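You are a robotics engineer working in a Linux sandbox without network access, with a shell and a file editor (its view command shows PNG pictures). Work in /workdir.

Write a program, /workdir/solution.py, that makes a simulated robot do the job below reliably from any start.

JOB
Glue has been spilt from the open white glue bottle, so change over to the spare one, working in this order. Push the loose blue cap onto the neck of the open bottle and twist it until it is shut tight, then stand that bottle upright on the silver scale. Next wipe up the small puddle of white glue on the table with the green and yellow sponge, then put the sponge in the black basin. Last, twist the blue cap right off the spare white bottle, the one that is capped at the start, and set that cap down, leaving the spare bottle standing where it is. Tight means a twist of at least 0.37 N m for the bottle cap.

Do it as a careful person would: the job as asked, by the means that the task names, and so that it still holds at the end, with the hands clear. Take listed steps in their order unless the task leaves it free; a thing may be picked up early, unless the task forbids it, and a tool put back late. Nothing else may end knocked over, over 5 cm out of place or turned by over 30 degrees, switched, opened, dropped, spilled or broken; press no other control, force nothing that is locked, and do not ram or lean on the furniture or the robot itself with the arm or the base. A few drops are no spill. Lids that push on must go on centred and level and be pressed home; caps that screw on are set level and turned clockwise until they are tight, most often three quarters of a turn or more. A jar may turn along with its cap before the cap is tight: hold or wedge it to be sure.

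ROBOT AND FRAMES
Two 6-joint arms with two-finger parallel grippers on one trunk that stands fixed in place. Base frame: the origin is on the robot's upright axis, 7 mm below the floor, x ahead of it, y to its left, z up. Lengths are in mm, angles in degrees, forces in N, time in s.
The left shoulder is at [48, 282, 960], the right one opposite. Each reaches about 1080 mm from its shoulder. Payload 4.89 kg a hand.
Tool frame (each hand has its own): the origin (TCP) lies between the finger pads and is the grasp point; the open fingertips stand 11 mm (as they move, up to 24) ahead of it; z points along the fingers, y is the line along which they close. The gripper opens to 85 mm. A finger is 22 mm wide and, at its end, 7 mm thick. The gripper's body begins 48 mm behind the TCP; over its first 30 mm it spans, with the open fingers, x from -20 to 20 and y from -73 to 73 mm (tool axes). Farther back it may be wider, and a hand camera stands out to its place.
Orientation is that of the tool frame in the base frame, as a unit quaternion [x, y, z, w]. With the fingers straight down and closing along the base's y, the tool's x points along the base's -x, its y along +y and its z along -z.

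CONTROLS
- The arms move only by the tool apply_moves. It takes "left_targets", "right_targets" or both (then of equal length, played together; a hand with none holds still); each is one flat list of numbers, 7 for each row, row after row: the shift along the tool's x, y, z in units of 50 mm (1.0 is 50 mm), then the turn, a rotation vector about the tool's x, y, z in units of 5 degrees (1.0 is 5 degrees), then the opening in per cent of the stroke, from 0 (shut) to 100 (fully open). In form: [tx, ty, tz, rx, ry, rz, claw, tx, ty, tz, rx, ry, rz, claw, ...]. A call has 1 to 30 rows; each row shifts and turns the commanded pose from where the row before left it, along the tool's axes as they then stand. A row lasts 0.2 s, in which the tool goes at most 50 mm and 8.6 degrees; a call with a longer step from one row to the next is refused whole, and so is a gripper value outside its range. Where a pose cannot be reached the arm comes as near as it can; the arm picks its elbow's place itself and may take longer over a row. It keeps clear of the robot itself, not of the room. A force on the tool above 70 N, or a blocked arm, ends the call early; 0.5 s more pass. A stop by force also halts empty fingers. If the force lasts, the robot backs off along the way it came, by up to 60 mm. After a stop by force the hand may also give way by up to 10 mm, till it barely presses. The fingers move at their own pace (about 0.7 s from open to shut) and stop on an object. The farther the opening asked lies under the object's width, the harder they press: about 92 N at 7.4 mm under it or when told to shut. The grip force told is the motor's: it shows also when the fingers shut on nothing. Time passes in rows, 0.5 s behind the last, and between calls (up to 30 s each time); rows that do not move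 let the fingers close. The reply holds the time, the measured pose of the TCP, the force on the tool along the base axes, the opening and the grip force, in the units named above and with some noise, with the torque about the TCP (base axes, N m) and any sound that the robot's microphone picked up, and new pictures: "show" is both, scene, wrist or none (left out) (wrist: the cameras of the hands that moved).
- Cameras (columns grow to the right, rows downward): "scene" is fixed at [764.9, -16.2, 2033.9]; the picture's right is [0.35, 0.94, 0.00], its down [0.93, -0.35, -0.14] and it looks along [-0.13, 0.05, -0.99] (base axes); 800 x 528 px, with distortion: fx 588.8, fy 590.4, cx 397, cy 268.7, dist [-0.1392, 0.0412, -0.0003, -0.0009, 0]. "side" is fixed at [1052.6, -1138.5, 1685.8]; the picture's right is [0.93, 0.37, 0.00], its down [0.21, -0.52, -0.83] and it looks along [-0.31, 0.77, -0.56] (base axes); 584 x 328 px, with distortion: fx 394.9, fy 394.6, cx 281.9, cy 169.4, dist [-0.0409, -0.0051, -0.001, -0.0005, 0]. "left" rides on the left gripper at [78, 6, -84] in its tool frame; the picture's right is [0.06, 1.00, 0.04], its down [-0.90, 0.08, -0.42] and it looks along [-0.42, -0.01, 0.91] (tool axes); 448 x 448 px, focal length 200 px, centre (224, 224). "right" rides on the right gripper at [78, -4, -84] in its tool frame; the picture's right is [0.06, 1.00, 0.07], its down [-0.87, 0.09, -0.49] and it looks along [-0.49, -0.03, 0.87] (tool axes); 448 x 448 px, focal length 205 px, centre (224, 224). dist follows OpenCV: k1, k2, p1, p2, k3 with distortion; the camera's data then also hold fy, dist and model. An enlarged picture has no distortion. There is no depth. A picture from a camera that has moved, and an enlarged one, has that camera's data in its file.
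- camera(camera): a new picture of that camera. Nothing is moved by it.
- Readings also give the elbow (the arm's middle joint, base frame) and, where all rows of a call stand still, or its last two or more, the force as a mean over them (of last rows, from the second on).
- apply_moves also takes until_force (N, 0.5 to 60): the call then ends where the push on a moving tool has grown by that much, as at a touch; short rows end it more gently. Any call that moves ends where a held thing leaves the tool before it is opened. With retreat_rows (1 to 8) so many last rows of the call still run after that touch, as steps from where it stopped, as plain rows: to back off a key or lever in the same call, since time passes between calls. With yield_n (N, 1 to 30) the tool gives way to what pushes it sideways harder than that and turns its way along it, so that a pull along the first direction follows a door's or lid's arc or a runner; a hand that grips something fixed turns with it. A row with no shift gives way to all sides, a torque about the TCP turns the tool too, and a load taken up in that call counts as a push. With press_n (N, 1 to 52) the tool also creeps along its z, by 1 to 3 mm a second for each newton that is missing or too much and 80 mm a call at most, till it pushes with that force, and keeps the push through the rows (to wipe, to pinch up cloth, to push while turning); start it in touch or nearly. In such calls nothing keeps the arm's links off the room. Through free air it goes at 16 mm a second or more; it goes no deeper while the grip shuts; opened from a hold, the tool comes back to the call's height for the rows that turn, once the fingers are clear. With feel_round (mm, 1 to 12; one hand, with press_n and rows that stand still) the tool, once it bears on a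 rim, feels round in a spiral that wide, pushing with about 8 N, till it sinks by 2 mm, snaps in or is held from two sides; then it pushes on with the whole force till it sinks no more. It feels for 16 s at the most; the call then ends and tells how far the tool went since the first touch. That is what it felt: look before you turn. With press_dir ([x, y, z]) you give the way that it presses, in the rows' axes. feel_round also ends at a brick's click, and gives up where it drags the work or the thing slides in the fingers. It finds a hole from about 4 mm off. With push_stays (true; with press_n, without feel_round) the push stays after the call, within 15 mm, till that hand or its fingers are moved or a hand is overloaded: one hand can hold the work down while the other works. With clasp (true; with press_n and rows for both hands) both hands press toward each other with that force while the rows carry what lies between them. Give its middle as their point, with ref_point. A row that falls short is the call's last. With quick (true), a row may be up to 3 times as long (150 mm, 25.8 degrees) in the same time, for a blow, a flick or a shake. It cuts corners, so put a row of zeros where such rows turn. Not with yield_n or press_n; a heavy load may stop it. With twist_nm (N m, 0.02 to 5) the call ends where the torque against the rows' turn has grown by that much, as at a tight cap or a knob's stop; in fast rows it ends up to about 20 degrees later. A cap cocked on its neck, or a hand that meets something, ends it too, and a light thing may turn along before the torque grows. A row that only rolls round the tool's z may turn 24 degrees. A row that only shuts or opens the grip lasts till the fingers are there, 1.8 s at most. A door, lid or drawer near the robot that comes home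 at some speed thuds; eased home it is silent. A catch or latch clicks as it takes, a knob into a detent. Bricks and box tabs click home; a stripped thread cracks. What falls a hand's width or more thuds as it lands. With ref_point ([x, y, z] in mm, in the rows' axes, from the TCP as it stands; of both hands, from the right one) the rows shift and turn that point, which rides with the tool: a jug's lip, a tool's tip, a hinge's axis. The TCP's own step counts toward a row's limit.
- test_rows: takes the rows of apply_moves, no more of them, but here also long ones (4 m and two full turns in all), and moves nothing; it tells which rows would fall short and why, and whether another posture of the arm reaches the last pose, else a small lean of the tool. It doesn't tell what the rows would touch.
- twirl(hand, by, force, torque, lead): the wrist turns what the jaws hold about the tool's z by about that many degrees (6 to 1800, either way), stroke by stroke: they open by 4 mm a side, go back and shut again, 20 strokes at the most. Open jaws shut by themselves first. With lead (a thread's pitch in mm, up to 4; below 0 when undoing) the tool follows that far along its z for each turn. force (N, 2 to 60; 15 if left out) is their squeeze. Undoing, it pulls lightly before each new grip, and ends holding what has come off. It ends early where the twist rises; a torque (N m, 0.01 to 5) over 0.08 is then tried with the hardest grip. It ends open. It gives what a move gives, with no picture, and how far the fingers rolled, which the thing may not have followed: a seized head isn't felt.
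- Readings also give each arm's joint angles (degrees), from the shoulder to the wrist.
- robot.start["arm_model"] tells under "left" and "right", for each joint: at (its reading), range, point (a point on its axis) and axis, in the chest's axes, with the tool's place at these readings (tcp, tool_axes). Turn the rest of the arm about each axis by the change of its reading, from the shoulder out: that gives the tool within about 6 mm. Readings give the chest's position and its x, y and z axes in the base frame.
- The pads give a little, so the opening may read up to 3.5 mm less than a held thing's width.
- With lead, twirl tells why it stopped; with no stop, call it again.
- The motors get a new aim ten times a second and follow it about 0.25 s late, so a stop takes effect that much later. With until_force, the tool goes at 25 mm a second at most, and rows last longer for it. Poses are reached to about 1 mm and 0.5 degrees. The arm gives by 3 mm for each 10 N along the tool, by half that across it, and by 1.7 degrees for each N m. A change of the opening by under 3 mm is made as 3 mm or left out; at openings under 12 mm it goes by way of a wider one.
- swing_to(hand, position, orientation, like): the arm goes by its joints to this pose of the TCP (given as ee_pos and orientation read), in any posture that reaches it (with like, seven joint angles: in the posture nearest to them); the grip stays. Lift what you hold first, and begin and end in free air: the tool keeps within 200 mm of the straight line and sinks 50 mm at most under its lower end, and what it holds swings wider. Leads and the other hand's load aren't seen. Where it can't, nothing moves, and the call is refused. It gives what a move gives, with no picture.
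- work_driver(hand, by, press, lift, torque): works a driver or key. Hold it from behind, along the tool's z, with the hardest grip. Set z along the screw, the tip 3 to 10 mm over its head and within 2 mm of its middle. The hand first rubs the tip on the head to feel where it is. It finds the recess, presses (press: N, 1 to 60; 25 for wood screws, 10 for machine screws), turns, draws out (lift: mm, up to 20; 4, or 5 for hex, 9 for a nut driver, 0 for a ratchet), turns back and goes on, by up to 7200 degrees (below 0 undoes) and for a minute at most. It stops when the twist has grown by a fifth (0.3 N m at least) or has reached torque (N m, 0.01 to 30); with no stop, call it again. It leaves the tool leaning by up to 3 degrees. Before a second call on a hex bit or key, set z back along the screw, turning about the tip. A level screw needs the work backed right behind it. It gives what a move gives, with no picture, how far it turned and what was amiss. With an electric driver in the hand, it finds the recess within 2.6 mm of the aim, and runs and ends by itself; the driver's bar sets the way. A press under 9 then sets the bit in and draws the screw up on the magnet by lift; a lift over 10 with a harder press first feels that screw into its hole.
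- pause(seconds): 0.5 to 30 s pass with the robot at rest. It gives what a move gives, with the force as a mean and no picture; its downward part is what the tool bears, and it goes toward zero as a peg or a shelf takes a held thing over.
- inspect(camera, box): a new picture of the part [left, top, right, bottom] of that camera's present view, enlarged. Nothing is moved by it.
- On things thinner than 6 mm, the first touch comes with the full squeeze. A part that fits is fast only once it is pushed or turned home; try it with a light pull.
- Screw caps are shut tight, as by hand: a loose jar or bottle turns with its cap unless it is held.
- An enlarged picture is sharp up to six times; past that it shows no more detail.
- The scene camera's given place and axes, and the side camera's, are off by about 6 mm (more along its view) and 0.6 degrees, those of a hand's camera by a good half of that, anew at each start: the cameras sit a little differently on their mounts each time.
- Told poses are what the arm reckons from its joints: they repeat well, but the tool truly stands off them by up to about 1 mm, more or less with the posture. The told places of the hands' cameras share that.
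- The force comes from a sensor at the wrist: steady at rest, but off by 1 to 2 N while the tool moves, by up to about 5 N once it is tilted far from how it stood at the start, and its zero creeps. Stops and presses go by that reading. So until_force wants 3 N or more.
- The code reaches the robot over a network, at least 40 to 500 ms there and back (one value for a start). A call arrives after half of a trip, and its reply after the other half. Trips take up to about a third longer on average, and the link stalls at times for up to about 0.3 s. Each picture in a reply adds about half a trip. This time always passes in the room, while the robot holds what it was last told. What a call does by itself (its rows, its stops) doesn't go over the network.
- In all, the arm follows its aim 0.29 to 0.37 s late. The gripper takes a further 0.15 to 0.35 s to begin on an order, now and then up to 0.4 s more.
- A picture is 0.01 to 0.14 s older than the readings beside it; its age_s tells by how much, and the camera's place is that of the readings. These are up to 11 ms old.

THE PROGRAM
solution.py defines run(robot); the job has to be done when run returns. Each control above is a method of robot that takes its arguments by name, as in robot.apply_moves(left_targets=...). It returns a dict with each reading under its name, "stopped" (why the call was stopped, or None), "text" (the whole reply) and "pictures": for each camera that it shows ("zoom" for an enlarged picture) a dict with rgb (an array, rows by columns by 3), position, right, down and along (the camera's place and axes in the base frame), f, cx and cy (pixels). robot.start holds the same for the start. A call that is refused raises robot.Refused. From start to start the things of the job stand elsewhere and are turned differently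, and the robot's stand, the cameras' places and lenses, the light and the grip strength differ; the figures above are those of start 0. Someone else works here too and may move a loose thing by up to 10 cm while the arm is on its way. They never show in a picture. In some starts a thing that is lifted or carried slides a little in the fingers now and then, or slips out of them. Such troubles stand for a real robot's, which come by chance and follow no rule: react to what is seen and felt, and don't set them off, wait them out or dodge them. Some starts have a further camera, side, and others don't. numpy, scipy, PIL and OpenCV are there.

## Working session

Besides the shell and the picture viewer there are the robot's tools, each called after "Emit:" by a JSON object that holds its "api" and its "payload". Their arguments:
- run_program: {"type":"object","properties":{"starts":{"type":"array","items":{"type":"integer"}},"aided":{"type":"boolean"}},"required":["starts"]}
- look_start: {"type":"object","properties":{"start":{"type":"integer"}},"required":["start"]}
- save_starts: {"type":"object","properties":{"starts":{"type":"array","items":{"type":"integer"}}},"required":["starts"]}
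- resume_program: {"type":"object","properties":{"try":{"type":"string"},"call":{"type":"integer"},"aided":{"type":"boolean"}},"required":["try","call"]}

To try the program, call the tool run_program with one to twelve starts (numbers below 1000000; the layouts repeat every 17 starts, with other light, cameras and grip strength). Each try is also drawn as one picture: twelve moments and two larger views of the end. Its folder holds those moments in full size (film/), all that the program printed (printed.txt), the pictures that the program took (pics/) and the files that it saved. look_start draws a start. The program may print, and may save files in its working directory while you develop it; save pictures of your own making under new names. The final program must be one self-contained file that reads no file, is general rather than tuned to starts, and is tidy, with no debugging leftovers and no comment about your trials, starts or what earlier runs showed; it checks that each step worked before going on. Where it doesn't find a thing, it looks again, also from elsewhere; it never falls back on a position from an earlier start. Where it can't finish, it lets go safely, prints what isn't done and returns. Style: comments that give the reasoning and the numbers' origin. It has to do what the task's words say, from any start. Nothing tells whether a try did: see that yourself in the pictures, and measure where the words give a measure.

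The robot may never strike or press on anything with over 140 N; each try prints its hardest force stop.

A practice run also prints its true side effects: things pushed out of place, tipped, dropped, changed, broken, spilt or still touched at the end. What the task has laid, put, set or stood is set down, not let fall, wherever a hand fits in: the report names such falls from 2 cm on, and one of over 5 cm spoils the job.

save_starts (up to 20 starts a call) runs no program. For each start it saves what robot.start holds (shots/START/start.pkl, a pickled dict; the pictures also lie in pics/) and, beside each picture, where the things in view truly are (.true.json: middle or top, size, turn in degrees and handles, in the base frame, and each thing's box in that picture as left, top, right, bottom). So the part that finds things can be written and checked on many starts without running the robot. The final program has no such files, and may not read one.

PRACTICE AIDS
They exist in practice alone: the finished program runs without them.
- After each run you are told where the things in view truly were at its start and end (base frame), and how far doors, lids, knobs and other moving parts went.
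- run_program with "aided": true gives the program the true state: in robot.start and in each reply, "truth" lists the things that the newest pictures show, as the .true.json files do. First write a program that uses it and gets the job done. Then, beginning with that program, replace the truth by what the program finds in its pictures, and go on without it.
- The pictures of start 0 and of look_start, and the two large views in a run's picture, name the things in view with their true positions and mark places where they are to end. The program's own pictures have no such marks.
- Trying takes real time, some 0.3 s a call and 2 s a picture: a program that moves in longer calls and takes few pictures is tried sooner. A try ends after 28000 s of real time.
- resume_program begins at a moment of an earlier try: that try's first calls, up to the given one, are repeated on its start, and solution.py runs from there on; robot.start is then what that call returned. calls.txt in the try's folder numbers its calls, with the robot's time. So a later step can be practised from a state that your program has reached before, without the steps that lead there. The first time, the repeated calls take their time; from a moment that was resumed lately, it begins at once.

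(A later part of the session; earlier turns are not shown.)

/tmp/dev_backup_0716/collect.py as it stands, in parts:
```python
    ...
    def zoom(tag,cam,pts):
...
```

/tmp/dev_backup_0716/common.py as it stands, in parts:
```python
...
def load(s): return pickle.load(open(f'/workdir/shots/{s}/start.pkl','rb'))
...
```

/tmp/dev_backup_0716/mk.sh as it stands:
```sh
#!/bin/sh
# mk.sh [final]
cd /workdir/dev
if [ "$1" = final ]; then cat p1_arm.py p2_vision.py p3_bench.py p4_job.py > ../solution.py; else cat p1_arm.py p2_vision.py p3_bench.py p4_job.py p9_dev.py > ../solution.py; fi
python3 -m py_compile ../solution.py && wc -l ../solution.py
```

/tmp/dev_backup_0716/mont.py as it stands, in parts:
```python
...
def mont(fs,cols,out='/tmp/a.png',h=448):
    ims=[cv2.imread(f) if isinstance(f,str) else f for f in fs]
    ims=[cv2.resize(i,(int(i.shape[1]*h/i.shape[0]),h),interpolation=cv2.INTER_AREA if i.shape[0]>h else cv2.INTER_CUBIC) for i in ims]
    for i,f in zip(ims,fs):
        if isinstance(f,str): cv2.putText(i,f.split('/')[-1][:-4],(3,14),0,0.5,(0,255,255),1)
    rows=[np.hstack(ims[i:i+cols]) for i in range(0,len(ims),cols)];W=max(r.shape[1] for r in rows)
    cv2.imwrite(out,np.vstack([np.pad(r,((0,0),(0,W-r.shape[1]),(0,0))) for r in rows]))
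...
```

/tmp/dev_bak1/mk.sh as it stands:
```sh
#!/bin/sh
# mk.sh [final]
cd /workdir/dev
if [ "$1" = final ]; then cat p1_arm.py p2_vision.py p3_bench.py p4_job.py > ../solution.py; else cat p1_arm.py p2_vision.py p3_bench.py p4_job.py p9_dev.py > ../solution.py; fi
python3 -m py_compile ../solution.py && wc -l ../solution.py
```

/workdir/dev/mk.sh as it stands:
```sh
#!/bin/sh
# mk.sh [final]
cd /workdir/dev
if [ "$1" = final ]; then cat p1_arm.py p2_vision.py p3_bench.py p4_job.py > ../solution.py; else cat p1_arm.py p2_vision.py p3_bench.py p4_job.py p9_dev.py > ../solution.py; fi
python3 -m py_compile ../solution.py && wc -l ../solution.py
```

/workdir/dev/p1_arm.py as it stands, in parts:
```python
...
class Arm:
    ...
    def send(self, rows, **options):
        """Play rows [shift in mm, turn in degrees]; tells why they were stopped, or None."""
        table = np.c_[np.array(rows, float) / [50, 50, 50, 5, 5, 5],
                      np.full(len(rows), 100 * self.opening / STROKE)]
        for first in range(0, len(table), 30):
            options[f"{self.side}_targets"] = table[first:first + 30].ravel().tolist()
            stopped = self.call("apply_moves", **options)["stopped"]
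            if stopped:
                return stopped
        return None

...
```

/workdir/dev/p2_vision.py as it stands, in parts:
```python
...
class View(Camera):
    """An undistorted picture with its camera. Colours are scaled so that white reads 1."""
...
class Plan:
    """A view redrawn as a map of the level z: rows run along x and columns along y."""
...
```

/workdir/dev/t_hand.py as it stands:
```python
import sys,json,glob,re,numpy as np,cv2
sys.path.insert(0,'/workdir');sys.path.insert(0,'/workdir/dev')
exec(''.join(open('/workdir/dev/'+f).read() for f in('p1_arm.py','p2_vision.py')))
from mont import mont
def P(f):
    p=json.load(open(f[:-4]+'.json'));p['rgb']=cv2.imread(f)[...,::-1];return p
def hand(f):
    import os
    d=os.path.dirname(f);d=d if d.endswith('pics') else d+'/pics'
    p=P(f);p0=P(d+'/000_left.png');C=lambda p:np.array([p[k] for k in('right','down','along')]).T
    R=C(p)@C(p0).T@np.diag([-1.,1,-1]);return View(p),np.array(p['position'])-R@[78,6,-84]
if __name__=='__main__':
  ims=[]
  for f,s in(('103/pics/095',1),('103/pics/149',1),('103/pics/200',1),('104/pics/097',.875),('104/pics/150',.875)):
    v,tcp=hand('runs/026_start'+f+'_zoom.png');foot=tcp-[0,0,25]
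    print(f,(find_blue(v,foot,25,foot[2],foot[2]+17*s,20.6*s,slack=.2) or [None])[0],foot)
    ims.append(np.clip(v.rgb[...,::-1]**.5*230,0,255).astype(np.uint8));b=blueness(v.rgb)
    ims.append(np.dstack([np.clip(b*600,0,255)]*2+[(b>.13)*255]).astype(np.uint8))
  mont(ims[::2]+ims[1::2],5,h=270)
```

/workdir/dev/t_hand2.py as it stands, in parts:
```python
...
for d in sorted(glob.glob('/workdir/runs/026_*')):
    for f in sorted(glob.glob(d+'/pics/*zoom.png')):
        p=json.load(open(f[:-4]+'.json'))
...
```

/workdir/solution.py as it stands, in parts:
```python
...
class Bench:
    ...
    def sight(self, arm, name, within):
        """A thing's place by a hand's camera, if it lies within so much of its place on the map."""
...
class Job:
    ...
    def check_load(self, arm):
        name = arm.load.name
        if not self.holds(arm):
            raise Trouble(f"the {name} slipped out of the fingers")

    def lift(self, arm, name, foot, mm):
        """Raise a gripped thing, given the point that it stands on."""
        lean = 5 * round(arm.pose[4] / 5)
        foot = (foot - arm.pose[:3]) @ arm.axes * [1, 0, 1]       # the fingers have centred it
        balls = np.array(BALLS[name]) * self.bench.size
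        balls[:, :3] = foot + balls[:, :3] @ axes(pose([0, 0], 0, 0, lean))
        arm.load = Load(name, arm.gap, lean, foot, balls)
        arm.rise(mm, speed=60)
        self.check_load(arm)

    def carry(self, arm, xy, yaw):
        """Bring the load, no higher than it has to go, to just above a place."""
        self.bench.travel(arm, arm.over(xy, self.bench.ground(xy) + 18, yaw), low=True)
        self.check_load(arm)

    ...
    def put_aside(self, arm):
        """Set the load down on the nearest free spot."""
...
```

Emit:
{"api": "run_program", "payload": {"starts": [110], "aided": true}}

```text
start 110: the program ran to its end; ended at 332 s after 177 calls; force stops 0; side effects: sponge was laid on the spill, not wiped over it; picture: runs/031_start110/film.png
truly, at the start (base frame, mm): glue bottle middle [757.0, 46.0, 910.0], turned -96.0 degrees; kitchen scale pan top [747.0, 389.0, 835.0], turned -110.0 degrees; sponge middle [604.0, -76.0, 833.0]; black basin top [659.0, -381.0, 819.0], turned -74.0 degrees; glue bottle middle [746.0, -67.0, 910.0], turned 170.0 degrees; bottle cap middle [746.0, -67.0, 1000.0], turned 170.0 degrees; bottle cap middle [640.0, 237.0, 824.0], turned -112.0 degrees; kitchen scale tare button middle [623.0, 372.0, 836.0], slid to -0.0 (shut 0.0, open 2.0)
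truly, at the end (base frame, mm): glue bottle middle [758.0, 46.0, 910.0], turned -96.0 degrees; kitchen scale pan top [747.0, 389.0, 835.0], turned -110.0 degrees; sponge middle [604.0, -76.0, 833.0]; black basin top [659.0, -381.0, 819.0], turned -74.0 degrees; glue bottle middle [746.0, -67.0, 910.0], turned 170.0 degrees; bottle cap middle [758.0, 46.0, 1000.0], turned 112.0 degrees; bottle cap middle [746.0, -67.0, 1000.0], turned 170.0 degrees; tuck flap middle [846.0, -13.0, 827.0], turned to 0.0 degrees (shut 0.0, open 90.0); tuck flap middle [849.0, -16.0, 829.0], turned to 0.0 degrees (shut 0.0, open 90.0); lid panel middle [909.0, -15.0, 828.0], turned to 0.2 degrees (shut 0.0, open -90.0); lid panel middle [913.0, -17.0, 829.0], turned to 0.1 degrees (shut 0.0, open -90.0); front panel middle [1011.0, -20.0, 829.0], turned to 180.1 degrees (shut 180.0, open 0.0); glued carton middle [974.0, -70.0, 824.0], turned -92.0 degrees; glued carton middle [979.0, -66.0, 822.0], turned -91.0 degrees; glued carton middle [967.0, -91.0, 817.0], turned -102.0 degrees; glued carton middle [969.0, -94.0, 819.0], turned -103.0 degrees
truly, parts that move: kitchen scale tare button slides from 0 (shut) to 2 (open) mm: -0 at the start, -0 to -0 on the way, -0 at the end; tuck flap turns from 0 (shut) to 90 (open) degrees: 0 at the start, 0 to 0 on the way, 0 at the end; tuck flap turns from 0 (shut) to 90 (open) degrees: 0 at the start, 0 to 0 on the way, 0 at the end; lid panel turns from 0 (shut) to -90 (open) degrees: 0.2 at the start, 0.2 to 0.2 on the way, 0.2 at the end; lid panel turns from 0 (shut) to -90 (open) degrees: 0.1 at the start, 0.1 to 0.1 on the way, 0.1 at the end; lid panel turns from 0 (shut) to -90 (open) degrees: 0.1 at the start, 0.1 to 0.1 on the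 way, 0.1 at the end; front panel turns from 180 (shut) to 0 (open) degrees: 180.1 at the start, 180.1 to 180.1 on the way, 180.1 at the end; outer dust flap turns from 0 (shut) to 90 (open) degrees: 0 at the start, 0 to 0 on the way, 0 at the end
Done: find the things
INJECT cap on edge at [690. 202.]
Trying to cap the open bottle: the cap stood on its edge
capped
t 331.7 calls 177 cpu 8
```

```bash
cd /workdir && python3 - <<'E'
import sys; sys.path.insert(0,'dev'); from ed import *
sub(J,'''        self.check_load(arm)
        self.put_aside(arm)

    def open_spare''','''        self.check_load(arm)
        self.put_aside(arm)
        if bench.sight(arm, "cap", 20) is None:   # it doesn't lie flat where it was let go
            self.dropped.add("cap")

    def open_spare''')
E
dev/mk.sh final; awk 'length > 100 {print FNR": "$0}' solution.py; grep -c "INJECT\|truth\|open(" solution.py; cp solution.py /workdir/dev/final_v2.py
```

```text
1698 ../solution.py
0
```

Emit:
{"api": "run_program", "payload": {"starts": [114,115,116,117,118,119,120,121,122,123,124,125], "aided": false}}

```text
start 114: the program ran to its end; ended at 404 s after 235 calls; force stops 0; side effects: none; picture: runs/032_start114/film.png
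truly, at the start (base frame, mm): glue bottle middle [753.0, 113.0, 863.0], turned 125.0 degrees; kitchen scale pan top [770.0, 340.0, 790.0], turned -91.0 degrees; sponge middle [699.0, -178.0, 789.0]; black basin top [701.0, -429.0, 775.0], turned -107.0 degrees; glue bottle middle [809.0, -153.0, 863.0], turned -82.0 degrees; bottle cap middle [809.0, -153.0, 950.0], turned -82.0 degrees; basin middle [701.0, -429.0, 839.0], turned -107.0 degrees; bottle cap middle [654.0, 161.0, 780.0], turned -94.0 degrees
truly, at the end (base frame, mm): glue bottle middle [771.0, 340.0, 882.0], turned 123.0 degrees; kitchen scale pan top [770.0, 340.0, 790.0], turned -91.0 degrees; sponge middle [718.0, -424.0, 793.0]; black basin top [701.0, -429.0, 775.0], turned -107.0 degrees; glue bottle middle [810.0, -153.0, 863.0], turned -81.0 degrees; bottle cap middle [771.0, 340.0, 969.0], turned 167.0 degrees
truly, parts that move: kitchen scale tare button slides from 0 (shut) to 2 (open) mm: -0 at the start, -0 to -0 on the way, -0 at the end; tuck flap turns from 0 (shut) to 90 (open) degrees: 0 at the start, 0 to 0 on the way, 0 at the end; tuck flap turns from 0 (shut) to 90 (open) degrees: 0 at the start, 0 to 0 on the way, 0 at the end; tuck flap turns from 0 (shut) to 90 (open) degrees: 0 at the start, 0 to 0 on the way, 0 at the end; lid panel turns from 0 (shut) to -90 (open) degrees: 0 at the start, 0 to 0 on the way, 0 at the end; lid panel turns from 0 (shut) to -90 (open) degrees: 0.2 at the start, 0.2 to 0.2 on the way, 0.2 at the end; lid panel turns from 0 (shut) to -90 (open) degrees: 0.1 at the start, 0.1 to 0.1 on the way, 0.1 at the end; lid panel turns from 0 (shut) to -90 (open) degrees: 0.1 at the start, 0.1 to 0.1 on the way, 0.1 at the end
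Done: find the things
Done: cap the open bottle
Done: stand it on the scale
Done: wipe up the glue
Done: put the sponge in the basin
Done: take the spare bottle's cap off and set it down

start 115: the program ran to its end; ended at 528 s after 281 calls; force stops 0; side effects: none; picture: runs/032_start115/film.png
truly, at the start (base frame, mm): glue bottle middle [703.0, 271.0, 816.0], turned -171.0 degrees; kitchen scale pan top [727.0, 418.0, 748.0], turned -105.0 degrees; sponge middle [650.0, -1.0, 745.0]; black basin top [685.0, -259.0, 733.0], turned -92.0 degrees; glue bottle middle [765.0, 103.0, 816.0], turned 24.0 degrees; bottle cap middle [765.0, 103.0, 898.0], turned 24.0 degrees; outer dust flap middle [605.0, 690.0, 830.0], turned to 0.0 degrees (shut 0.0, open 90.0); basin middle [685.0, -259.0, 793.0], turned -92.0 degrees; outer side panel middle [674.0, 679.0, 830.0], turned to 180.0 degrees (shut 180.0, open 90.0); kitchen scale tare button middle [615.0, 392.0, 748.0], slid to -0.0 (shut 0.0, open 2.0); outer bottom flap middle [737.0, 664.0, 830.0], turned to 0.0 degrees (shut 0.0, open 90.0); kitchen scale middle [710.0, 422.0, 739.0], turned -105.0 degrees; crumpled tissue middle [627.0, -317.0, 745.0], turned -92.0 degrees; bottle cap middle [620.0, 273.0, 737.0], turned -100.0 degrees
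truly, at the end (base frame, mm): glue bottle middle [727.0, 416.0, 834.0], turned -180.0 degrees; kitchen scale pan top [727.0, 418.0, 748.0], turned -105.0 degrees; sponge middle [701.0, -259.0, 749.0]; black basin top [685.0, -259.0, 733.0], turned -92.0 degrees; glue bottle middle [766.0, 103.0, 816.0], turned 24.0 degrees; bottle cap middle [727.0, 416.0, 916.0], turned 162.0 degrees
truly, parts that move: outer dust flap turns from 0 (shut) to 90 (open) degrees: 0 at the start, 0 to 0 on the way, 0 at the end; outer side panel turns from 180 (shut) to 90 (open) degrees: 180 at the start, 180 to 180 on the way, 180 at the end; kitchen scale tare button slides from 0 (shut) to 2 (open) mm: -0 at the start, -0 to -0 on the way, -0 at the end; outer bottom flap turns from 0 (shut) to 90 (open) degrees: 0 at the start, 0 to 0 on the way, 0 at the end; tuck flap turns from 0 (shut) to 90 (open) degrees: -0 at the start, -0.5 to -0 on the way, -0.5 at the end; lid panel turns from 0 (shut) to -90 (open) degrees: 0.3 at the start, 0.3 to 0.4 on the way, 0.4 at the end; tuck flap turns from 0 (shut) to 90 (open) degrees: 0 at the start, 0 to 0 on the way, 0 at the end; tuck flap turns from 0 (shut) to 90 (open) degrees: 0 at the start, 0 to 0 on the way, 0 at the end
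Done: find the things
Done: cap the open bottle
Done: stand it on the scale
Done: wipe up the glue
Done: put the sponge in the basin
Done: take the spare bottle's cap off and set it down

start 116: the program ran to its end; ended at 483 s after 227 calls; force stops 0; side effects: none; picture: runs/032_start116/film.png
truly, at the start (base frame, mm): glue bottle middle [775.0, 118.0, 894.0], turned 158.0 degrees; kitchen scale pan top [751.0, 374.0, 819.0], turned -87.0 degrees; sponge middle [597.0, -93.0, 817.0]; black basin top [654.0, -391.0, 804.0], turned -101.0 degrees; glue bottle middle [720.0, -139.0, 894.0], turned -68.0 degrees; bottle cap middle [720.0, -139.0, 983.0], turned -68.0 degrees; basin middle [654.0, -391.0, 869.0], turned -101.0 degrees
truly, at the end (base frame, mm): glue bottle middle [749.0, 380.0, 913.0], turned 159.0 degrees; kitchen scale pan top [751.0, 374.0, 819.0], turned -87.0 degrees; sponge middle [669.0, -377.0, 821.0]; black basin top [654.0, -391.0, 804.0], turned -101.0 degrees; glue bottle middle [721.0, -139.0, 894.0], turned -67.0 degrees; bottle cap middle [749.0, 380.0, 1002.0], turned 117.0 degrees; basin middle [654.0, -391.0, 869.0], turned -101.0 degrees; kitchen scale tare button middle [644.0, 311.0, 820.0], slid to -0.0 (shut 0.0, open 2.0); crumpled tissue middle [582.0, -443.0, 816.0], turned -101.0 degrees
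truly, parts that move: kitchen scale tare button slides from 0 (shut) to 2 (open) mm: -0 at the start, -0 to -0 on the way, -0 at the end; tuck flap turns from 0 (shut) to 90 (open) degrees: 0 at the start, 0 to 0 on the way, 0 at the end; tuck flap turns from 0 (shut) to 90 (open) degrees: 0 at the start, 0 to 0 on the way, 0 at the end; tuck flap turns from 0 (shut) to 90 (open) degrees: 0 at the start, 0 to 0 on the way, 0 at the end; outer dust flap turns from 0 (shut) to 90 (open) degrees: 0 at the start, 0 to 0 on the way, -0 at the end; lid panel turns from 0 (shut) to -90 (open) degrees: 0.2 at the start, 0.2 to 0.2 on the way, 0.2 at the end; lid panel turns from 0 (shut) to -90 (open) degrees: 0.1 at the start, 0.1 to 0.1 on the way, 0.1 at the end; lid panel turns from 0 (shut) to -90 (open) degrees: 0.1 at the start, 0.1 to 0.1 on the way, 0.1 at the end
Done: find the things
Done: cap the open bottle
Done: stand it on the scale
Done: wipe up the glue
Done: put the sponge in the basin
Done: take the spare bottle's cap off and set it down

start 117: the program ran to its end; ended at 396 s after 227 calls; force stops 0; side effects: none; picture: runs/032_start117/film.png
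truly, at the start (base frame, mm): glue bottle middle [795.0, 252.0, 797.0], turned 141.0 degrees; kitchen scale pan top [724.0, 454.0, 731.0], turned -69.0 degrees; sponge middle [650.0, -7.0, 729.0]; black basin top [697.0, -250.0, 717.0], turned -94.0 degrees; glue bottle middle [764.0, 119.0, 797.0], turned -82.0 degrees; outer dust flap middle [616.0, 670.0, 810.0], turned to 0.0 degrees (shut 0.0, open 90.0); outer side panel middle [682.0, 659.0, 810.0], turned to 180.0 degrees (shut 180.0, open 90.0); basin middle [697.0, -250.0, 775.0], turned -94.0 degrees; outer bottom flap middle [743.0, 645.0, 810.0], turned to 0.0 degrees (shut 0.0, open 90.0); crumpled tissue middle [638.0, -304.0, 728.0], turned -94.0 degrees; kitchen scale tare button middle [652.0, 370.0, 731.0], slid to -0.0 (shut 0.0, open 2.0); kitchen scale middle [709.0, 448.0, 722.0], turned -69.0 degrees; bottle cap middle [764.0, 119.0, 877.0], turned -82.0 degrees; back bottom flap middle [765.0, 711.0, 809.0], turned to -0.0 degrees (shut 0.0, open 90.0); back bottom flap middle [767.0, 713.0, 807.0], turned to 0.0 degrees (shut 0.0, open 90.0); glued carton middle [672.0, 774.0, 806.0], turned -99.0 degrees
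truly, at the end (base frame, mm): glue bottle middle [727.0, 455.0, 814.0], turned 140.0 degrees; kitchen scale pan top [724.0, 454.0, 731.0], turned -69.0 degrees; sponge middle [703.0, -243.0, 732.0]; black basin top [697.0, -250.0, 717.0], turned -94.0 degrees; glue bottle middle [764.0, 120.0, 797.0], turned -81.0 degrees; bottle cap middle [727.0, 455.0, 894.0], turned -131.0 degrees
truly, parts that move: outer dust flap turns from 0 (shut) to 90 (open) degrees: 0 at the start, 0 to 0 on the way, 0 at the end; outer side panel turns from 180 (shut) to 90 (open) degrees: 180 at the start, 180 to 180 on the way, 180 at the end; outer bottom flap turns from 0 (shut) to 90 (open) degrees: 0 at the start, 0 to 0 on the way, 0 at the end; kitchen scale tare button slides from 0 (shut) to 2 (open) mm: -0 at the start, -0 to -0 on the way, -0 at the end; back bottom flap turns from 0 (shut) to 90 (open) degrees: -0 at the start, -0 to -0 on the way, -0 at the end; back bottom flap turns from 0 (shut) to 90 (open) degrees: 0 at the start, 0 to 0 on the way, 0 at the end; tuck flap turns from 0 (shut) to 90 (open) degrees: -0 at the start, -0 to -0 on the way, -0 at the end; tuck flap turns from 0 (shut) to 90 (open) degrees: 0 at the start, 0 to 0 on the way, 0 at the end
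Done: find the things
Done: cap the open bottle
Done: stand it on the scale
Done: wipe up the glue
Done: put the sponge in the basin
Done: take the spare bottle's cap off and set it down

start 118: the program ran to its end; ended at 398 s after 226 calls; force stops 0; side effects: none; picture: runs/032_start118/film.png
truly, at the start (base frame, mm): glue bottle middle [819.0, 177.0, 801.0], turned -81.0 degrees; kitchen scale pan top [790.0, 338.0, 734.0], turned -86.0 degrees; sponge middle [658.0, -102.0, 733.0]; black basin top [723.0, -326.0, 721.0], turned -74.0 degrees; glue bottle middle [764.0, -62.0, 801.0], turned -10.0 degrees; bottle cap middle [764.0, -62.0, 880.0], turned -10.0 degrees; outer dust flap middle [660.0, 610.0, 814.0], turned to 0.0 degrees (shut 0.0, open 90.0); outer side panel middle [726.0, 598.0, 814.0], turned to 180.0 degrees (shut 180.0, open 90.0); outer bottom flap middle [787.0, 582.0, 814.0], turned to 0.0 degrees (shut 0.0, open 90.0); kitchen scale tare button middle [695.0, 281.0, 735.0], slid to -0.0 (shut 0.0, open 2.0); kitchen scale middle [773.0, 337.0, 726.0], turned -86.0 degrees; basin middle [723.0, -326.0, 779.0], turned -74.0 degrees; bottle cap middle [679.0, 206.0, 725.0], turned -75.0 degrees; back bottom flap middle [810.0, 648.0, 813.0], turned to -0.0 degrees (shut 0.0, open 90.0); crumpled tissue middle [686.0, -397.0, 732.0], turned -74.0 degrees; glued carton middle [718.0, 713.0, 810.0], turned -101.0 degrees
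truly, at the end (base frame, mm): glue bottle middle [786.0, 341.0, 818.0], turned -81.0 degrees; kitchen scale pan top [790.0, 338.0, 734.0], turned -86.0 degrees; sponge middle [740.0, -322.0, 736.0]; black basin top [723.0, -326.0, 721.0], turned -74.0 degrees; glue bottle middle [764.0, -63.0, 801.0], turned -11.0 degrees; bottle cap middle [786.0, 341.0, 897.0], turned -127.0 degrees
truly, parts that move: outer dust flap turns from 0 (shut) to 90 (open) degrees: 0 at the start, 0 to 0 on the way, -0 at the end; outer side panel turns from 180 (shut) to 90 (open) degrees: 180 at the start, 180 to 180 on the way, 180 at the end; outer bottom flap turns from 0 (shut) to 90 (open) degrees: 0 at the start, 0 to 0 on the way, 0 at the end; kitchen scale tare button slides from 0 (shut) to 2 (open) mm: -0 at the start, -0 to -0 on the way, -0 at the end; back bottom flap turns from 0 (shut) to 90 (open) degrees: -0 at the start, -0 to -0 on the way, -0 at the end; tuck flap turns from 0 (shut) to 90 (open) degrees: 0 at the start, 0 to 0 on the way, 0 at the end; tuck flap turns from 0 (shut) to 90 (open) degrees: 0 at the start, 0 to 0 on the way, 0 at the end; tuck flap turns from 0 (shut) to 90 (open) degrees: 0 at the start, 0 to 0 on the way, 0 at the end
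Done: find the things
Done: cap the open bottle
Done: stand it on the scale
Done: wipe up the glue
Done: put the sponge in the basin
Done: take the spare bottle's cap off and set it down

start 119: the program ran to its end; ended at 418 s after 241 calls; force stops 0; side effects: none; picture: runs/032_start119/film.png
truly, at the start (base frame, mm): glue bottle middle [795.0, 79.0, 918.0], turned 118.0 degrees; kitchen scale pan top [757.0, 370.0, 842.0], turned -83.0 degrees; sponge middle [667.0, -118.0, 839.0]; black basin top [729.0, -420.0, 826.0], turned -79.0 degrees; glue bottle middle [800.0, -118.0, 918.0], turned 16.0 degrees; bottle cap middle [800.0, -118.0, 1008.0], turned 16.0 degrees; bottle cap middle [643.0, 183.0, 831.0], turned -142.0 degrees; kitchen scale tare button middle [654.0, 298.0, 843.0], slid to -0.0 (shut 0.0, open 2.0); basin middle [729.0, -420.0, 892.0], turned -79.0 degrees; crumpled tissue middle [680.0, -497.0, 839.0], turned -79.0 degrees
truly, at the end (base frame, mm): glue bottle middle [759.0, 377.0, 938.0], turned 110.0 degrees; kitchen scale pan top [757.0, 370.0, 842.0], turned -83.0 degrees; sponge middle [737.0, -410.0, 844.0]; black basin top [729.0, -420.0, 826.0], turned -79.0 degrees; glue bottle middle [801.0, -118.0, 918.0], turned 16.0 degrees; bottle cap middle [758.0, 377.0, 1028.0], turned 105.0 degrees; kitchen scale tare button middle [654.0, 298.0, 843.0], slid to -0.0 (shut 0.0, open 2.0); basin middle [729.0, -420.0, 892.0], turned -79.0 degrees
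truly, parts that move: kitchen scale tare button slides from 0 (shut) to 2 (open) mm: -0 at the start, -0 to -0 on the way, -0 at the end; tuck flap turns from 0 (shut) to 90 (open) degrees: 0 at the start, -0.2 to 0 on the way, -0.2 at the end; tuck flap turns from 0 (shut) to 90 (open) degrees: 0 at the start, 0 to 0 on the way, 0 at the end; tuck flap turns from 0 (shut) to 90 (open) degrees: 0 at the start, 0 to 0 on the way, 0 at the end; lid panel turns from 0 (shut) to -90 (open) degrees: 0.2 at the start, 0.2 to 0.2 on the way, 0.2 at the end; outer dust flap turns from 0 (shut) to 90 (open) degrees: 0 at the start, 0 to 0 on the way, 0 at the end; lid panel turns from 0 (shut) to -90 (open) degrees: 0.2 at the start, 0.2 to 0.2 on the way, 0.2 at the end; lid panel turns from 0 (shut) to -90 (open) degrees: 0.1 at the start, 0.1 to 0.1 on the way, 0.1 at the end
Done: find the things
Done: cap the open bottle
Done: stand it on the scale
Done: wipe up the glue
Done: put the sponge in the basin
Done: take the spare bottle's cap off and set it down

start 120: the program ran to its end; ended at 445 s after 261 calls; force stops 0; side effects: none; picture: runs/032_start120/film.png
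truly, at the start (base frame, mm): glue bottle middle [740.0, 214.0, 912.0], turned -93.0 degrees; kitchen scale pan top [773.0, 408.0, 835.0], turned -80.0 degrees; sponge middle [693.0, -99.0, 833.0]; black basin top [709.0, -346.0, 819.0], turned -84.0 degrees; glue bottle middle [809.0, -71.0, 912.0], turned -71.0 degrees; kitchen scale tare button middle [673.0, 329.0, 836.0], slid to -0.0 (shut 0.0, open 2.0); bottle cap middle [636.0, 249.0, 824.0], turned -123.0 degrees; kitchen scale middle [754.0, 404.0, 825.0], turned -80.0 degrees; bottle cap middle [809.0, -71.0, 1003.0], turned -71.0 degrees
truly, at the end (base frame, mm): glue bottle middle [775.0, 407.0, 931.0], turned -92.0 degrees; kitchen scale pan top [773.0, 408.0, 835.0], turned -80.0 degrees; sponge middle [728.0, -337.0, 838.0]; black basin top [709.0, -346.0, 819.0], turned -84.0 degrees; glue bottle middle [810.0, -71.0, 912.0], turned -71.0 degrees; bottle cap middle [775.0, 407.0, 1022.0], turned 110.0 degrees; basin middle [709.0, -346.0, 886.0], turned -84.0 degrees; kitchen scale tare button middle [673.0, 329.0, 836.0], slid to -0.0 (shut 0.0, open 2.0); crumpled tissue middle [654.0, -418.0, 832.0], turned -84.0 degrees
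truly, parts that move: kitchen scale tare button slides from 0 (shut) to 2 (open) mm: -0 at the start, -0 to -0 on the way, -0 at the end; tuck flap turns from 0 (shut) to 90 (open) degrees: 0 at the start, 0 to 0 on the way, 0 at the end; tuck flap turns from 0 (shut) to 90 (open) degrees: 0 at the start, 0 to 0 on the way, 0 at the end; tuck flap turns from 0 (shut) to 90 (open) degrees: 0 at the start, 0 to 0 on the way, 0 at the end; outer dust flap turns from 0 (shut) to 90 (open) degrees: 0 at the start, 0 to 0 on the way, -0 at the end; lid panel turns from 0 (shut) to -90 (open) degrees: 0.2 at the start, 0.2 to 0.2 on the way, 0.2 at the end; lid panel turns from 0 (shut) to -90 (open) degrees: 0.1 at the start, 0.1 to 0.1 on the way, 0.1 at the end; lid panel turns from 0 (shut) to -90 (open) degrees: 0 at the start, 0 to 0 on the way, 0 at the end
Done: find the things
Done: cap the open bottle
Done: stand it on the scale
Done: wipe up the glue
Done: put the sponge in the basin
Done: take the spare bottle's cap off and set it down

start 121: the program ran to its end; ended at 472 s after 256 calls; force stops 0; side effects: none; picture: runs/032_start121/film.png
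truly, at the start (base frame, mm): glue bottle middle [690.0, 164.0, 801.0], turned 87.0 degrees; kitchen scale pan top [740.0, 312.0, 735.0], turned -101.0 degrees; sponge middle [578.0, -70.0, 733.0]; black basin top [642.0, -331.0, 721.0], turned -94.0 degrees; glue bottle middle [709.0, -101.0, 801.0], turned 80.0 degrees; bottle cap middle [709.0, -101.0, 880.0], turned 80.0 degrees; basin middle [642.0, -331.0, 778.0], turned -94.0 degrees; kitchen scale tare button middle [635.0, 279.0, 735.0], slid to -0.0 (shut 0.0, open 2.0); crumpled tissue middle [584.0, -385.0, 732.0], turned -94.0 degrees; bottle cap middle [611.0, 209.0, 725.0], turned -95.0 degrees; kitchen scale middle [724.0, 315.0, 726.0], turned -101.0 degrees; tuck flap middle [814.0, -12.0, 729.0], turned to 0.0 degrees (shut 0.0, open 90.0); tuck flap middle [811.0, -9.0, 728.0], turned to 0.0 degrees (shut 0.0, open 90.0); outer dust flap middle [879.0, -253.0, 728.0], turned to -0.0 degrees (shut 0.0, open 90.0); glue tub middle [843.0, -370.0, 750.0], turned -91.0 degrees; outer dust flap middle [885.0, -255.0, 729.0], turned to -0.0 degrees (shut 0.0, open 90.0)
truly, at the end (base frame, mm): glue bottle middle [736.0, 316.0, 818.0], turned 85.0 degrees; kitchen scale pan top [740.0, 312.0, 734.0], turned -101.0 degrees; sponge middle [654.0, -329.0, 736.0]; black basin top [642.0, -331.0, 721.0], turned -94.0 degrees; glue bottle middle [709.0, -103.0, 801.0], turned 79.0 degrees; bottle cap middle [736.0, 316.0, 897.0], turned -134.0 degrees
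truly, parts that move: kitchen scale tare button slides from 0 (shut) to 2 (open) mm: -0 at the start, -0 to -0 on the way, -0 at the end; tuck flap turns from 0 (shut) to 90 (open) degrees: 0 at the start, 0 to 0 on the way, 0 at the end; tuck flap turns from 0 (shut) to 90 (open) degrees: 0 at the start, 0 to 0 on the way, 0 at the end; outer dust flap turns from 0 (shut) to 90 (open) degrees: -0 at the start, -0 to -0 on the way, -0 at the end; outer dust flap turns from 0 (shut) to 90 (open) degrees: -0 at the start, -0 to -0 on the way, -0 at the end; outer dust flap turns from 0 (shut) to 90 (open) degrees: 0 at the start, 0 to 0 on the way, -0 at the end; tuck flap turns from 0 (shut) to 90 (open) degrees: 0.1 at the start, 0.1 to 0.1 on the way, 0.1 at the end; lid panel turns from 0 (shut) to -90 (open) degrees: 0.2 at the start, 0.2 to 0.2 on the way, 0.2 at the end
Done: find the things
Done: cap the open bottle
Done: stand it on the scale
Done: wipe up the glue
Done: put the sponge in the basin
Done: take the spare bottle's cap off and set it down

start 122: the program ran to its end; ended at 401 s after 228 calls; force stops 0; side effects: none; picture: runs/032_start122/film.png
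truly, at the start (base frame, mm): glue bottle middle [699.0, 129.0, 803.0], turned -131.0 degrees; kitchen scale pan top [695.0, 283.0, 736.0], turned -89.0 degrees; sponge middle [708.0, -15.0, 735.0]; black basin top [606.0, -379.0, 723.0], turned -93.0 degrees; glue bottle middle [660.0, -154.0, 803.0], turned 88.0 degrees; bottle cap middle [660.0, -154.0, 882.0], turned 88.0 degrees; kitchen scale middle [678.0, 282.0, 728.0], turned -89.0 degrees; kitchen scale tare button middle [599.0, 228.0, 737.0], slid to -0.0 (shut 0.0, open 2.0); bottle cap middle [604.0, 151.0, 727.0], turned -51.0 degrees; outer dust flap middle [825.0, 241.0, 721.0], turned to 0.0 degrees (shut 0.0, open 90.0); outer bottom flap middle [727.0, 515.0, 816.0], turned to 0.0 degrees (shut 0.0, open 90.0); outer side panel middle [668.0, 534.0, 816.0], turned to 180.0 degrees (shut 180.0, open 90.0); outer side panel middle [874.0, 195.0, 721.0], turned to 180.0 degrees (shut 180.0, open 90.0); outer dust flap middle [602.0, 551.0, 816.0], turned to 0.0 degrees (shut 0.0, open 90.0); tuck flap middle [875.0, 405.0, 720.0], turned to 0.0 degrees (shut 0.0, open 90.0); outer bottom flap middle [916.0, 148.0, 721.0], turned to 0.0 degrees (shut 0.0, open 90.0)
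truly, at the end (base frame, mm): glue bottle middle [695.0, 284.0, 820.0], turned -132.0 degrees; kitchen scale pan top [695.0, 283.0, 736.0], turned -89.0 degrees; sponge middle [615.0, -369.0, 738.0]; black basin top [606.0, -379.0, 723.0], turned -93.0 degrees; glue bottle middle [660.0, -154.0, 803.0], turned 88.0 degrees; bottle cap middle [695.0, 284.0, 899.0], turned -116.0 degrees
truly, parts that move: kitchen scale tare button slides from 0 (shut) to 2 (open) mm: -0 at the start, -0 to -0 on the way, -0 at the end; outer dust flap turns from 0 (shut) to 90 (open) degrees: 0 at the start, 0 to 0 on the way, 0 at the end; outer bottom flap turns from 0 (shut) to 90 (open) degrees: 0 at the start, 0 to 0 on the way, 0 at the end; outer side panel turns from 180 (shut) to 90 (open) degrees: 180 at the start, 180 to 180 on the way, 180 at the end; outer side panel turns from 180 (shut) to 90 (open) degrees: 180 at the start, 180 to 180 on the way, 180 at the end; outer dust flap turns from 0 (shut) to 90 (open) degrees: 0 at the start, 0 to 0 on the way, 0 at the end; tuck flap turns from 0 (shut) to 90 (open) degrees: 0 at the start, 0 to 0 on the way, 0 at the end; outer bottom flap turns from 0 (shut) to 90 (open) degrees: 0 at the start, 0 to 0 on the way, 0 at the end
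Done: find the things
Done: cap the open bottle
Done: stand it on the scale
Done: wipe up the glue
Done: put the sponge in the basin
Done: take the spare bottle's cap off and set it down

start 123: the program ran to its end; ended at 473 s after 275 calls; force stops 0; side effects: none; picture: runs/032_start123/film.png
truly, at the start (base frame, mm): glue bottle middle [814.0, 275.0, 902.0], turned 107.0 degrees; kitchen scale pan top [739.0, 486.0, 825.0], turned -86.0 degrees; sponge middle [668.0, -61.0, 823.0]; black basin top [741.0, -299.0, 810.0], turned -92.0 degrees; glue bottle middle [798.0, -15.0, 902.0], turned 161.0 degrees; kitchen scale tare button middle [632.0, 418.0, 827.0], slid to -0.0 (shut 0.0, open 2.0); kitchen scale middle [720.0, 484.0, 816.0], turned -86.0 degrees; bottle cap middle [637.0, 306.0, 815.0], turned -133.0 degrees; outer side panel middle [681.0, 740.0, 917.0], turned to 180.1 degrees (shut 180.0, open 90.0); outer dust flap middle [605.0, 750.0, 917.0], turned to 0.0 degrees (shut 0.0, open 90.0); bottle cap middle [798.0, -15.0, 992.0], turned 161.0 degrees; outer bottom flap middle [751.0, 726.0, 917.0], turned to 0.0 degrees (shut 0.0, open 90.0); tuck flap middle [878.0, 548.0, 807.0], turned to 0.0 degrees (shut 0.0, open 90.0); back bottom flap middle [774.0, 803.0, 915.0], turned to -0.0 degrees (shut 0.0, open 90.0); back bottom flap middle [775.0, 805.0, 913.0], turned to 0.0 degrees (shut 0.0, open 90.0); basin middle [741.0, -299.0, 876.0], turned -92.0 degrees
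truly, at the end (base frame, mm): glue bottle middle [740.0, 484.0, 921.0], turned 106.0 degrees; kitchen scale pan top [739.0, 486.0, 825.0], turned -86.0 degrees; sponge middle [761.0, -284.0, 828.0]; black basin top [741.0, -299.0, 810.0], turned -92.0 degrees; glue bottle middle [799.0, -14.0, 902.0], turned 161.0 degrees; bottle cap middle [740.0, 484.0, 1011.0], turned 130.0 degrees; kitchen scale tare button middle [632.0, 418.0, 827.0], slid to -0.0 (shut 0.0, open 2.0); basin middle [741.0, -299.0, 876.0], turned -92.0 degrees
truly, parts that move: kitchen scale tare button slides from 0 (shut) to 2 (open) mm: -0 at the start, -0 to -0 on the way, -0 at the end; outer side panel turns from 180 (shut) to 90 (open) degrees: 180.1 at the start, 180 to 180.1 on the way, 180 at the end; outer dust flap turns from 0 (shut) to 90 (open) degrees: 0 at the start, 0 to 0 on the way, -0 at the end; outer bottom flap turns from 0 (shut) to 90 (open) degrees: 0 at the start, 0 to 0 on the way, 0 at the end; tuck flap turns from 0 (shut) to 90 (open) degrees: 0 at the start, 0 to 0 on the way, 0 at the end; back bottom flap turns from 0 (shut) to 90 (open) degrees: -0 at the start, -0 to -0 on the way, -0 at the end; back bottom flap turns from 0 (shut) to 90 (open) degrees: 0 at the start, 0 to 0 on the way, 0 at the end; tuck flap turns from 0 (shut) to 90 (open) degrees: 0 at the start, 0 to 0 on the way, 0 at the end
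Done: find the things
Done: cap the open bottle
Done: stand it on the scale
Done: wipe up the glue
Done: put the sponge in the basin
Done: take the spare bottle's cap off and set it down

start 124: the program ran to its end; ended at 510 s after 284 calls; force stops 0; side effects: none; picture: runs/032_start124/film.png
truly, at the start (base frame, mm): glue bottle middle [717.0, 201.0, 896.0], turned 154.0 degrees; kitchen scale pan top [715.0, 375.0, 821.0], turned -81.0 degrees; sponge middle [662.0, -88.0, 819.0]; black basin top [711.0, -373.0, 805.0], turned -75.0 degrees; glue bottle middle [798.0, -134.0, 896.0], turned 169.0 degrees; bottle cap middle [798.0, -134.0, 986.0], turned 169.0 degrees; kitchen scale tare button middle [614.0, 301.0, 822.0], slid to -0.0 (shut 0.0, open 2.0); basin middle [711.0, -373.0, 870.0], turned -75.0 degrees; bottle cap middle [621.0, 217.0, 810.0], turned -40.0 degrees
truly, at the end (base frame, mm): glue bottle middle [717.0, 372.0, 916.0], turned 153.0 degrees; kitchen scale pan top [715.0, 375.0, 821.0], turned -81.0 degrees; sponge middle [721.0, -369.0, 823.0]; black basin top [711.0, -373.0, 805.0], turned -75.0 degrees; glue bottle middle [799.0, -134.0, 896.0], turned 169.0 degrees; bottle cap middle [717.0, 372.0, 1006.0], turned -123.0 degrees; kitchen scale tare button middle [614.0, 301.0, 822.0], slid to -0.0 (shut 0.0, open 2.0); basin middle [711.0, -373.0, 870.0], turned -75.0 degrees
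truly, parts that move: kitchen scale tare button slides from 0 (shut) to 2 (open) mm: -0 at the start, -0 to -0 on the way, -0 at the end; tuck flap turns from 0 (shut) to 90 (open) degrees: -0.7 at the start, -0.7 to -0.7 on the way, -0.7 at the end; lid panel turns from 0 (shut) to -90 (open) degrees: 0.8 at the start, 0.8 to 0.8 on the way, 0.8 at the end; tuck flap turns from 0 (shut) to 90 (open) degrees: 0 at the start, 0 to 0 on the way, 0 at the end; tuck flap turns from 0 (shut) to 90 (open) degrees: 0 at the start, 0 to 0 on the way, 0 at the end; outer dust flap turns from 0 (shut) to 90 (open) degrees: 0 at the start, 0 to 0 on the way, -0 at the end; lid panel turns from 0 (shut) to -90 (open) degrees: 0.8 at the start, 0.8 to 0.8 on the way, 0.8 at the end; lid panel turns from 0 (shut) to -90 (open) degrees: 0.2 at the start, 0.2 to 0.2 on the way, 0.2 at the end
Done: find the things
Done: cap the open bottle
Done: stand it on the scale
Done: wipe up the glue
Done: put the sponge in the basin
Done: take the spare bottle's cap off and set it down

start 125: the program ran to its end; ended at 416 s after 238 calls; force stops 0; side effects: none; picture: runs/032_start125/film.png
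truly, at the start (base frame, mm): glue bottle middle [735.0, 92.0, 913.0], turned 108.0 degrees; kitchen scale pan top [680.0, 464.0, 837.0], turned -90.0 degrees; sponge middle [648.0, -42.0, 834.0]; black basin top [686.0, -318.0, 821.0], turned -68.0 degrees; glue bottle middle [755.0, -54.0, 913.0], turned 109.0 degrees; kitchen scale tare button middle [569.0, 404.0, 837.0], slid to -0.0 (shut 0.0, open 2.0); bottle cap middle [583.0, 269.0, 826.0], turned -133.0 degrees; bottle cap middle [755.0, -54.0, 1004.0], turned 109.0 degrees; kitchen scale middle [661.0, 464.0, 827.0], turned -90.0 degrees
truly, at the end (base frame, mm): glue bottle middle [681.0, 465.0, 933.0], turned 108.0 degrees; kitchen scale pan top [680.0, 464.0, 837.0], turned -90.0 degrees; sponge middle [694.0, -303.0, 839.0]; black basin top [686.0, -318.0, 821.0], turned -68.0 degrees; glue bottle middle [755.0, -54.0, 913.0], turned 109.0 degrees; bottle cap middle [681.0, 465.0, 1024.0], turned 106.0 degrees; basin middle [686.0, -318.0, 887.0], turned -68.0 degrees; kitchen scale tare button middle [569.0, 404.0, 838.0], slid to -0.0 (shut 0.0, open 2.0); crumpled tissue middle [653.0, -403.0, 834.0], turned -68.0 degrees
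truly, parts that move: kitchen scale tare button slides from 0 (shut) to 2 (open) mm: -0 at the start, -0 to -0 on the way, -0 at the end; tuck flap turns from 0 (shut) to 90 (open) degrees: 0 at the start, 0 to 0 on the way, 0 at the end; tuck flap turns from 0 (shut) to 90 (open) degrees: 0 at the start, 0 to 0 on the way, 0 at the end; tuck flap turns from 0 (shut) to 90 (open) degrees: 0 at the start, 0 to 0 on the way, 0 at the end; lid panel turns from 0 (shut) to -90 (open) degrees: 0.2 at the start, 0.2 to 0.2 on the way, 0.2 at the end; lid panel turns from 0 (shut) to -90 (open) degrees: 0.1 at the start, 0.1 to 0.1 on the way, 0.1 at the end; lid panel turns from 0 (shut) to -90 (open) degrees: 0.2 at the start, 0.2 to 0.2 on the way, 0.2 at the end; tuck flap turns from 0 (shut) to 90 (open) degrees: -0.7 at the start, -0.7 to -0.7 on the way, -0.7 at the end
Done: find the things
Done: cap the open bottle
Done: stand it on the scale
Done: wipe up the glue
Done: put the sponge in the basin
Done: take the spare bottle's cap off and set it down
```

```bash
cd /workdir; cat > dev/ends.py <<'E'
import sys,glob,json,numpy as np,cv2,itertools
sys.path.insert(0,'/workdir/dev')
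from t_hand import *
ims=[]
for d in sys.argv[1:]:
    fs=[f for f in sorted(glob.glob(d+'/pics/*zoom.png')) if (lambda p:p['position'][2]>1700)(json.load(open(f[:-4]+'.json')))]
    v=View(P(fs[-2]));pl=Plan(v,790,(500,-560),(880,600),1.8)
    im=np.clip(pl.rgb[...,::-1]*205,0,255).astype(np.uint8).copy();cv2.putText(im,d[-3:],(3,16),0,.6,(0,255,255),2);ims.append(im)
    L=[l.split() for l in open(d+'/calls.txt') if l[0].isdigit()]
    print(d[-3:],[f"{g[0][0]}+{len(g)}({float(g[-1][1])-float(g[0][1]):.0f}s)" for g in (list(g) for k,g in itertools.groupby(L,lambda l:l[3])) if len(g)>9 and g[0][3]=='apply_moves'])
mont(ims,2,h=212)
E
python3 dev/ends.py runs/032_*
```

```text
114 ['78+15(28s)', '139+47(90s)', '212+12(27s)']
115 ['94+20(36s)', '160+47(98s)', '208+26(52s)', '258+12(28s)']
116 ['132+47(108s)', '204+12(30s)']
117 ['78+10(23s)', '133+47(87s)', '204+12(26s)']
118 ['132+47(90s)', '204+12(27s)']
119 ['79+20(34s)', '145+47(94s)', '218+12(27s)']
120 ['79+14(27s)', '139+47(91s)', '187+26(48s)', '238+12(26s)']
121 ['78+11(27s)', '134+47(91s)', '182+26(50s)', '233+12(27s)']
122 ['132+47(89s)', '205+12(26s)']
123 ['133+47(91s)', '181+26(48s)', '232+12(26s)']
124 ['79+10(24s)', '134+47(92s)', '182+26(50s)', '209+26(50s)', '261+12(27s)']
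125 ['78+21(35s)', '144+47(93s)', '215+12(27s)']
```

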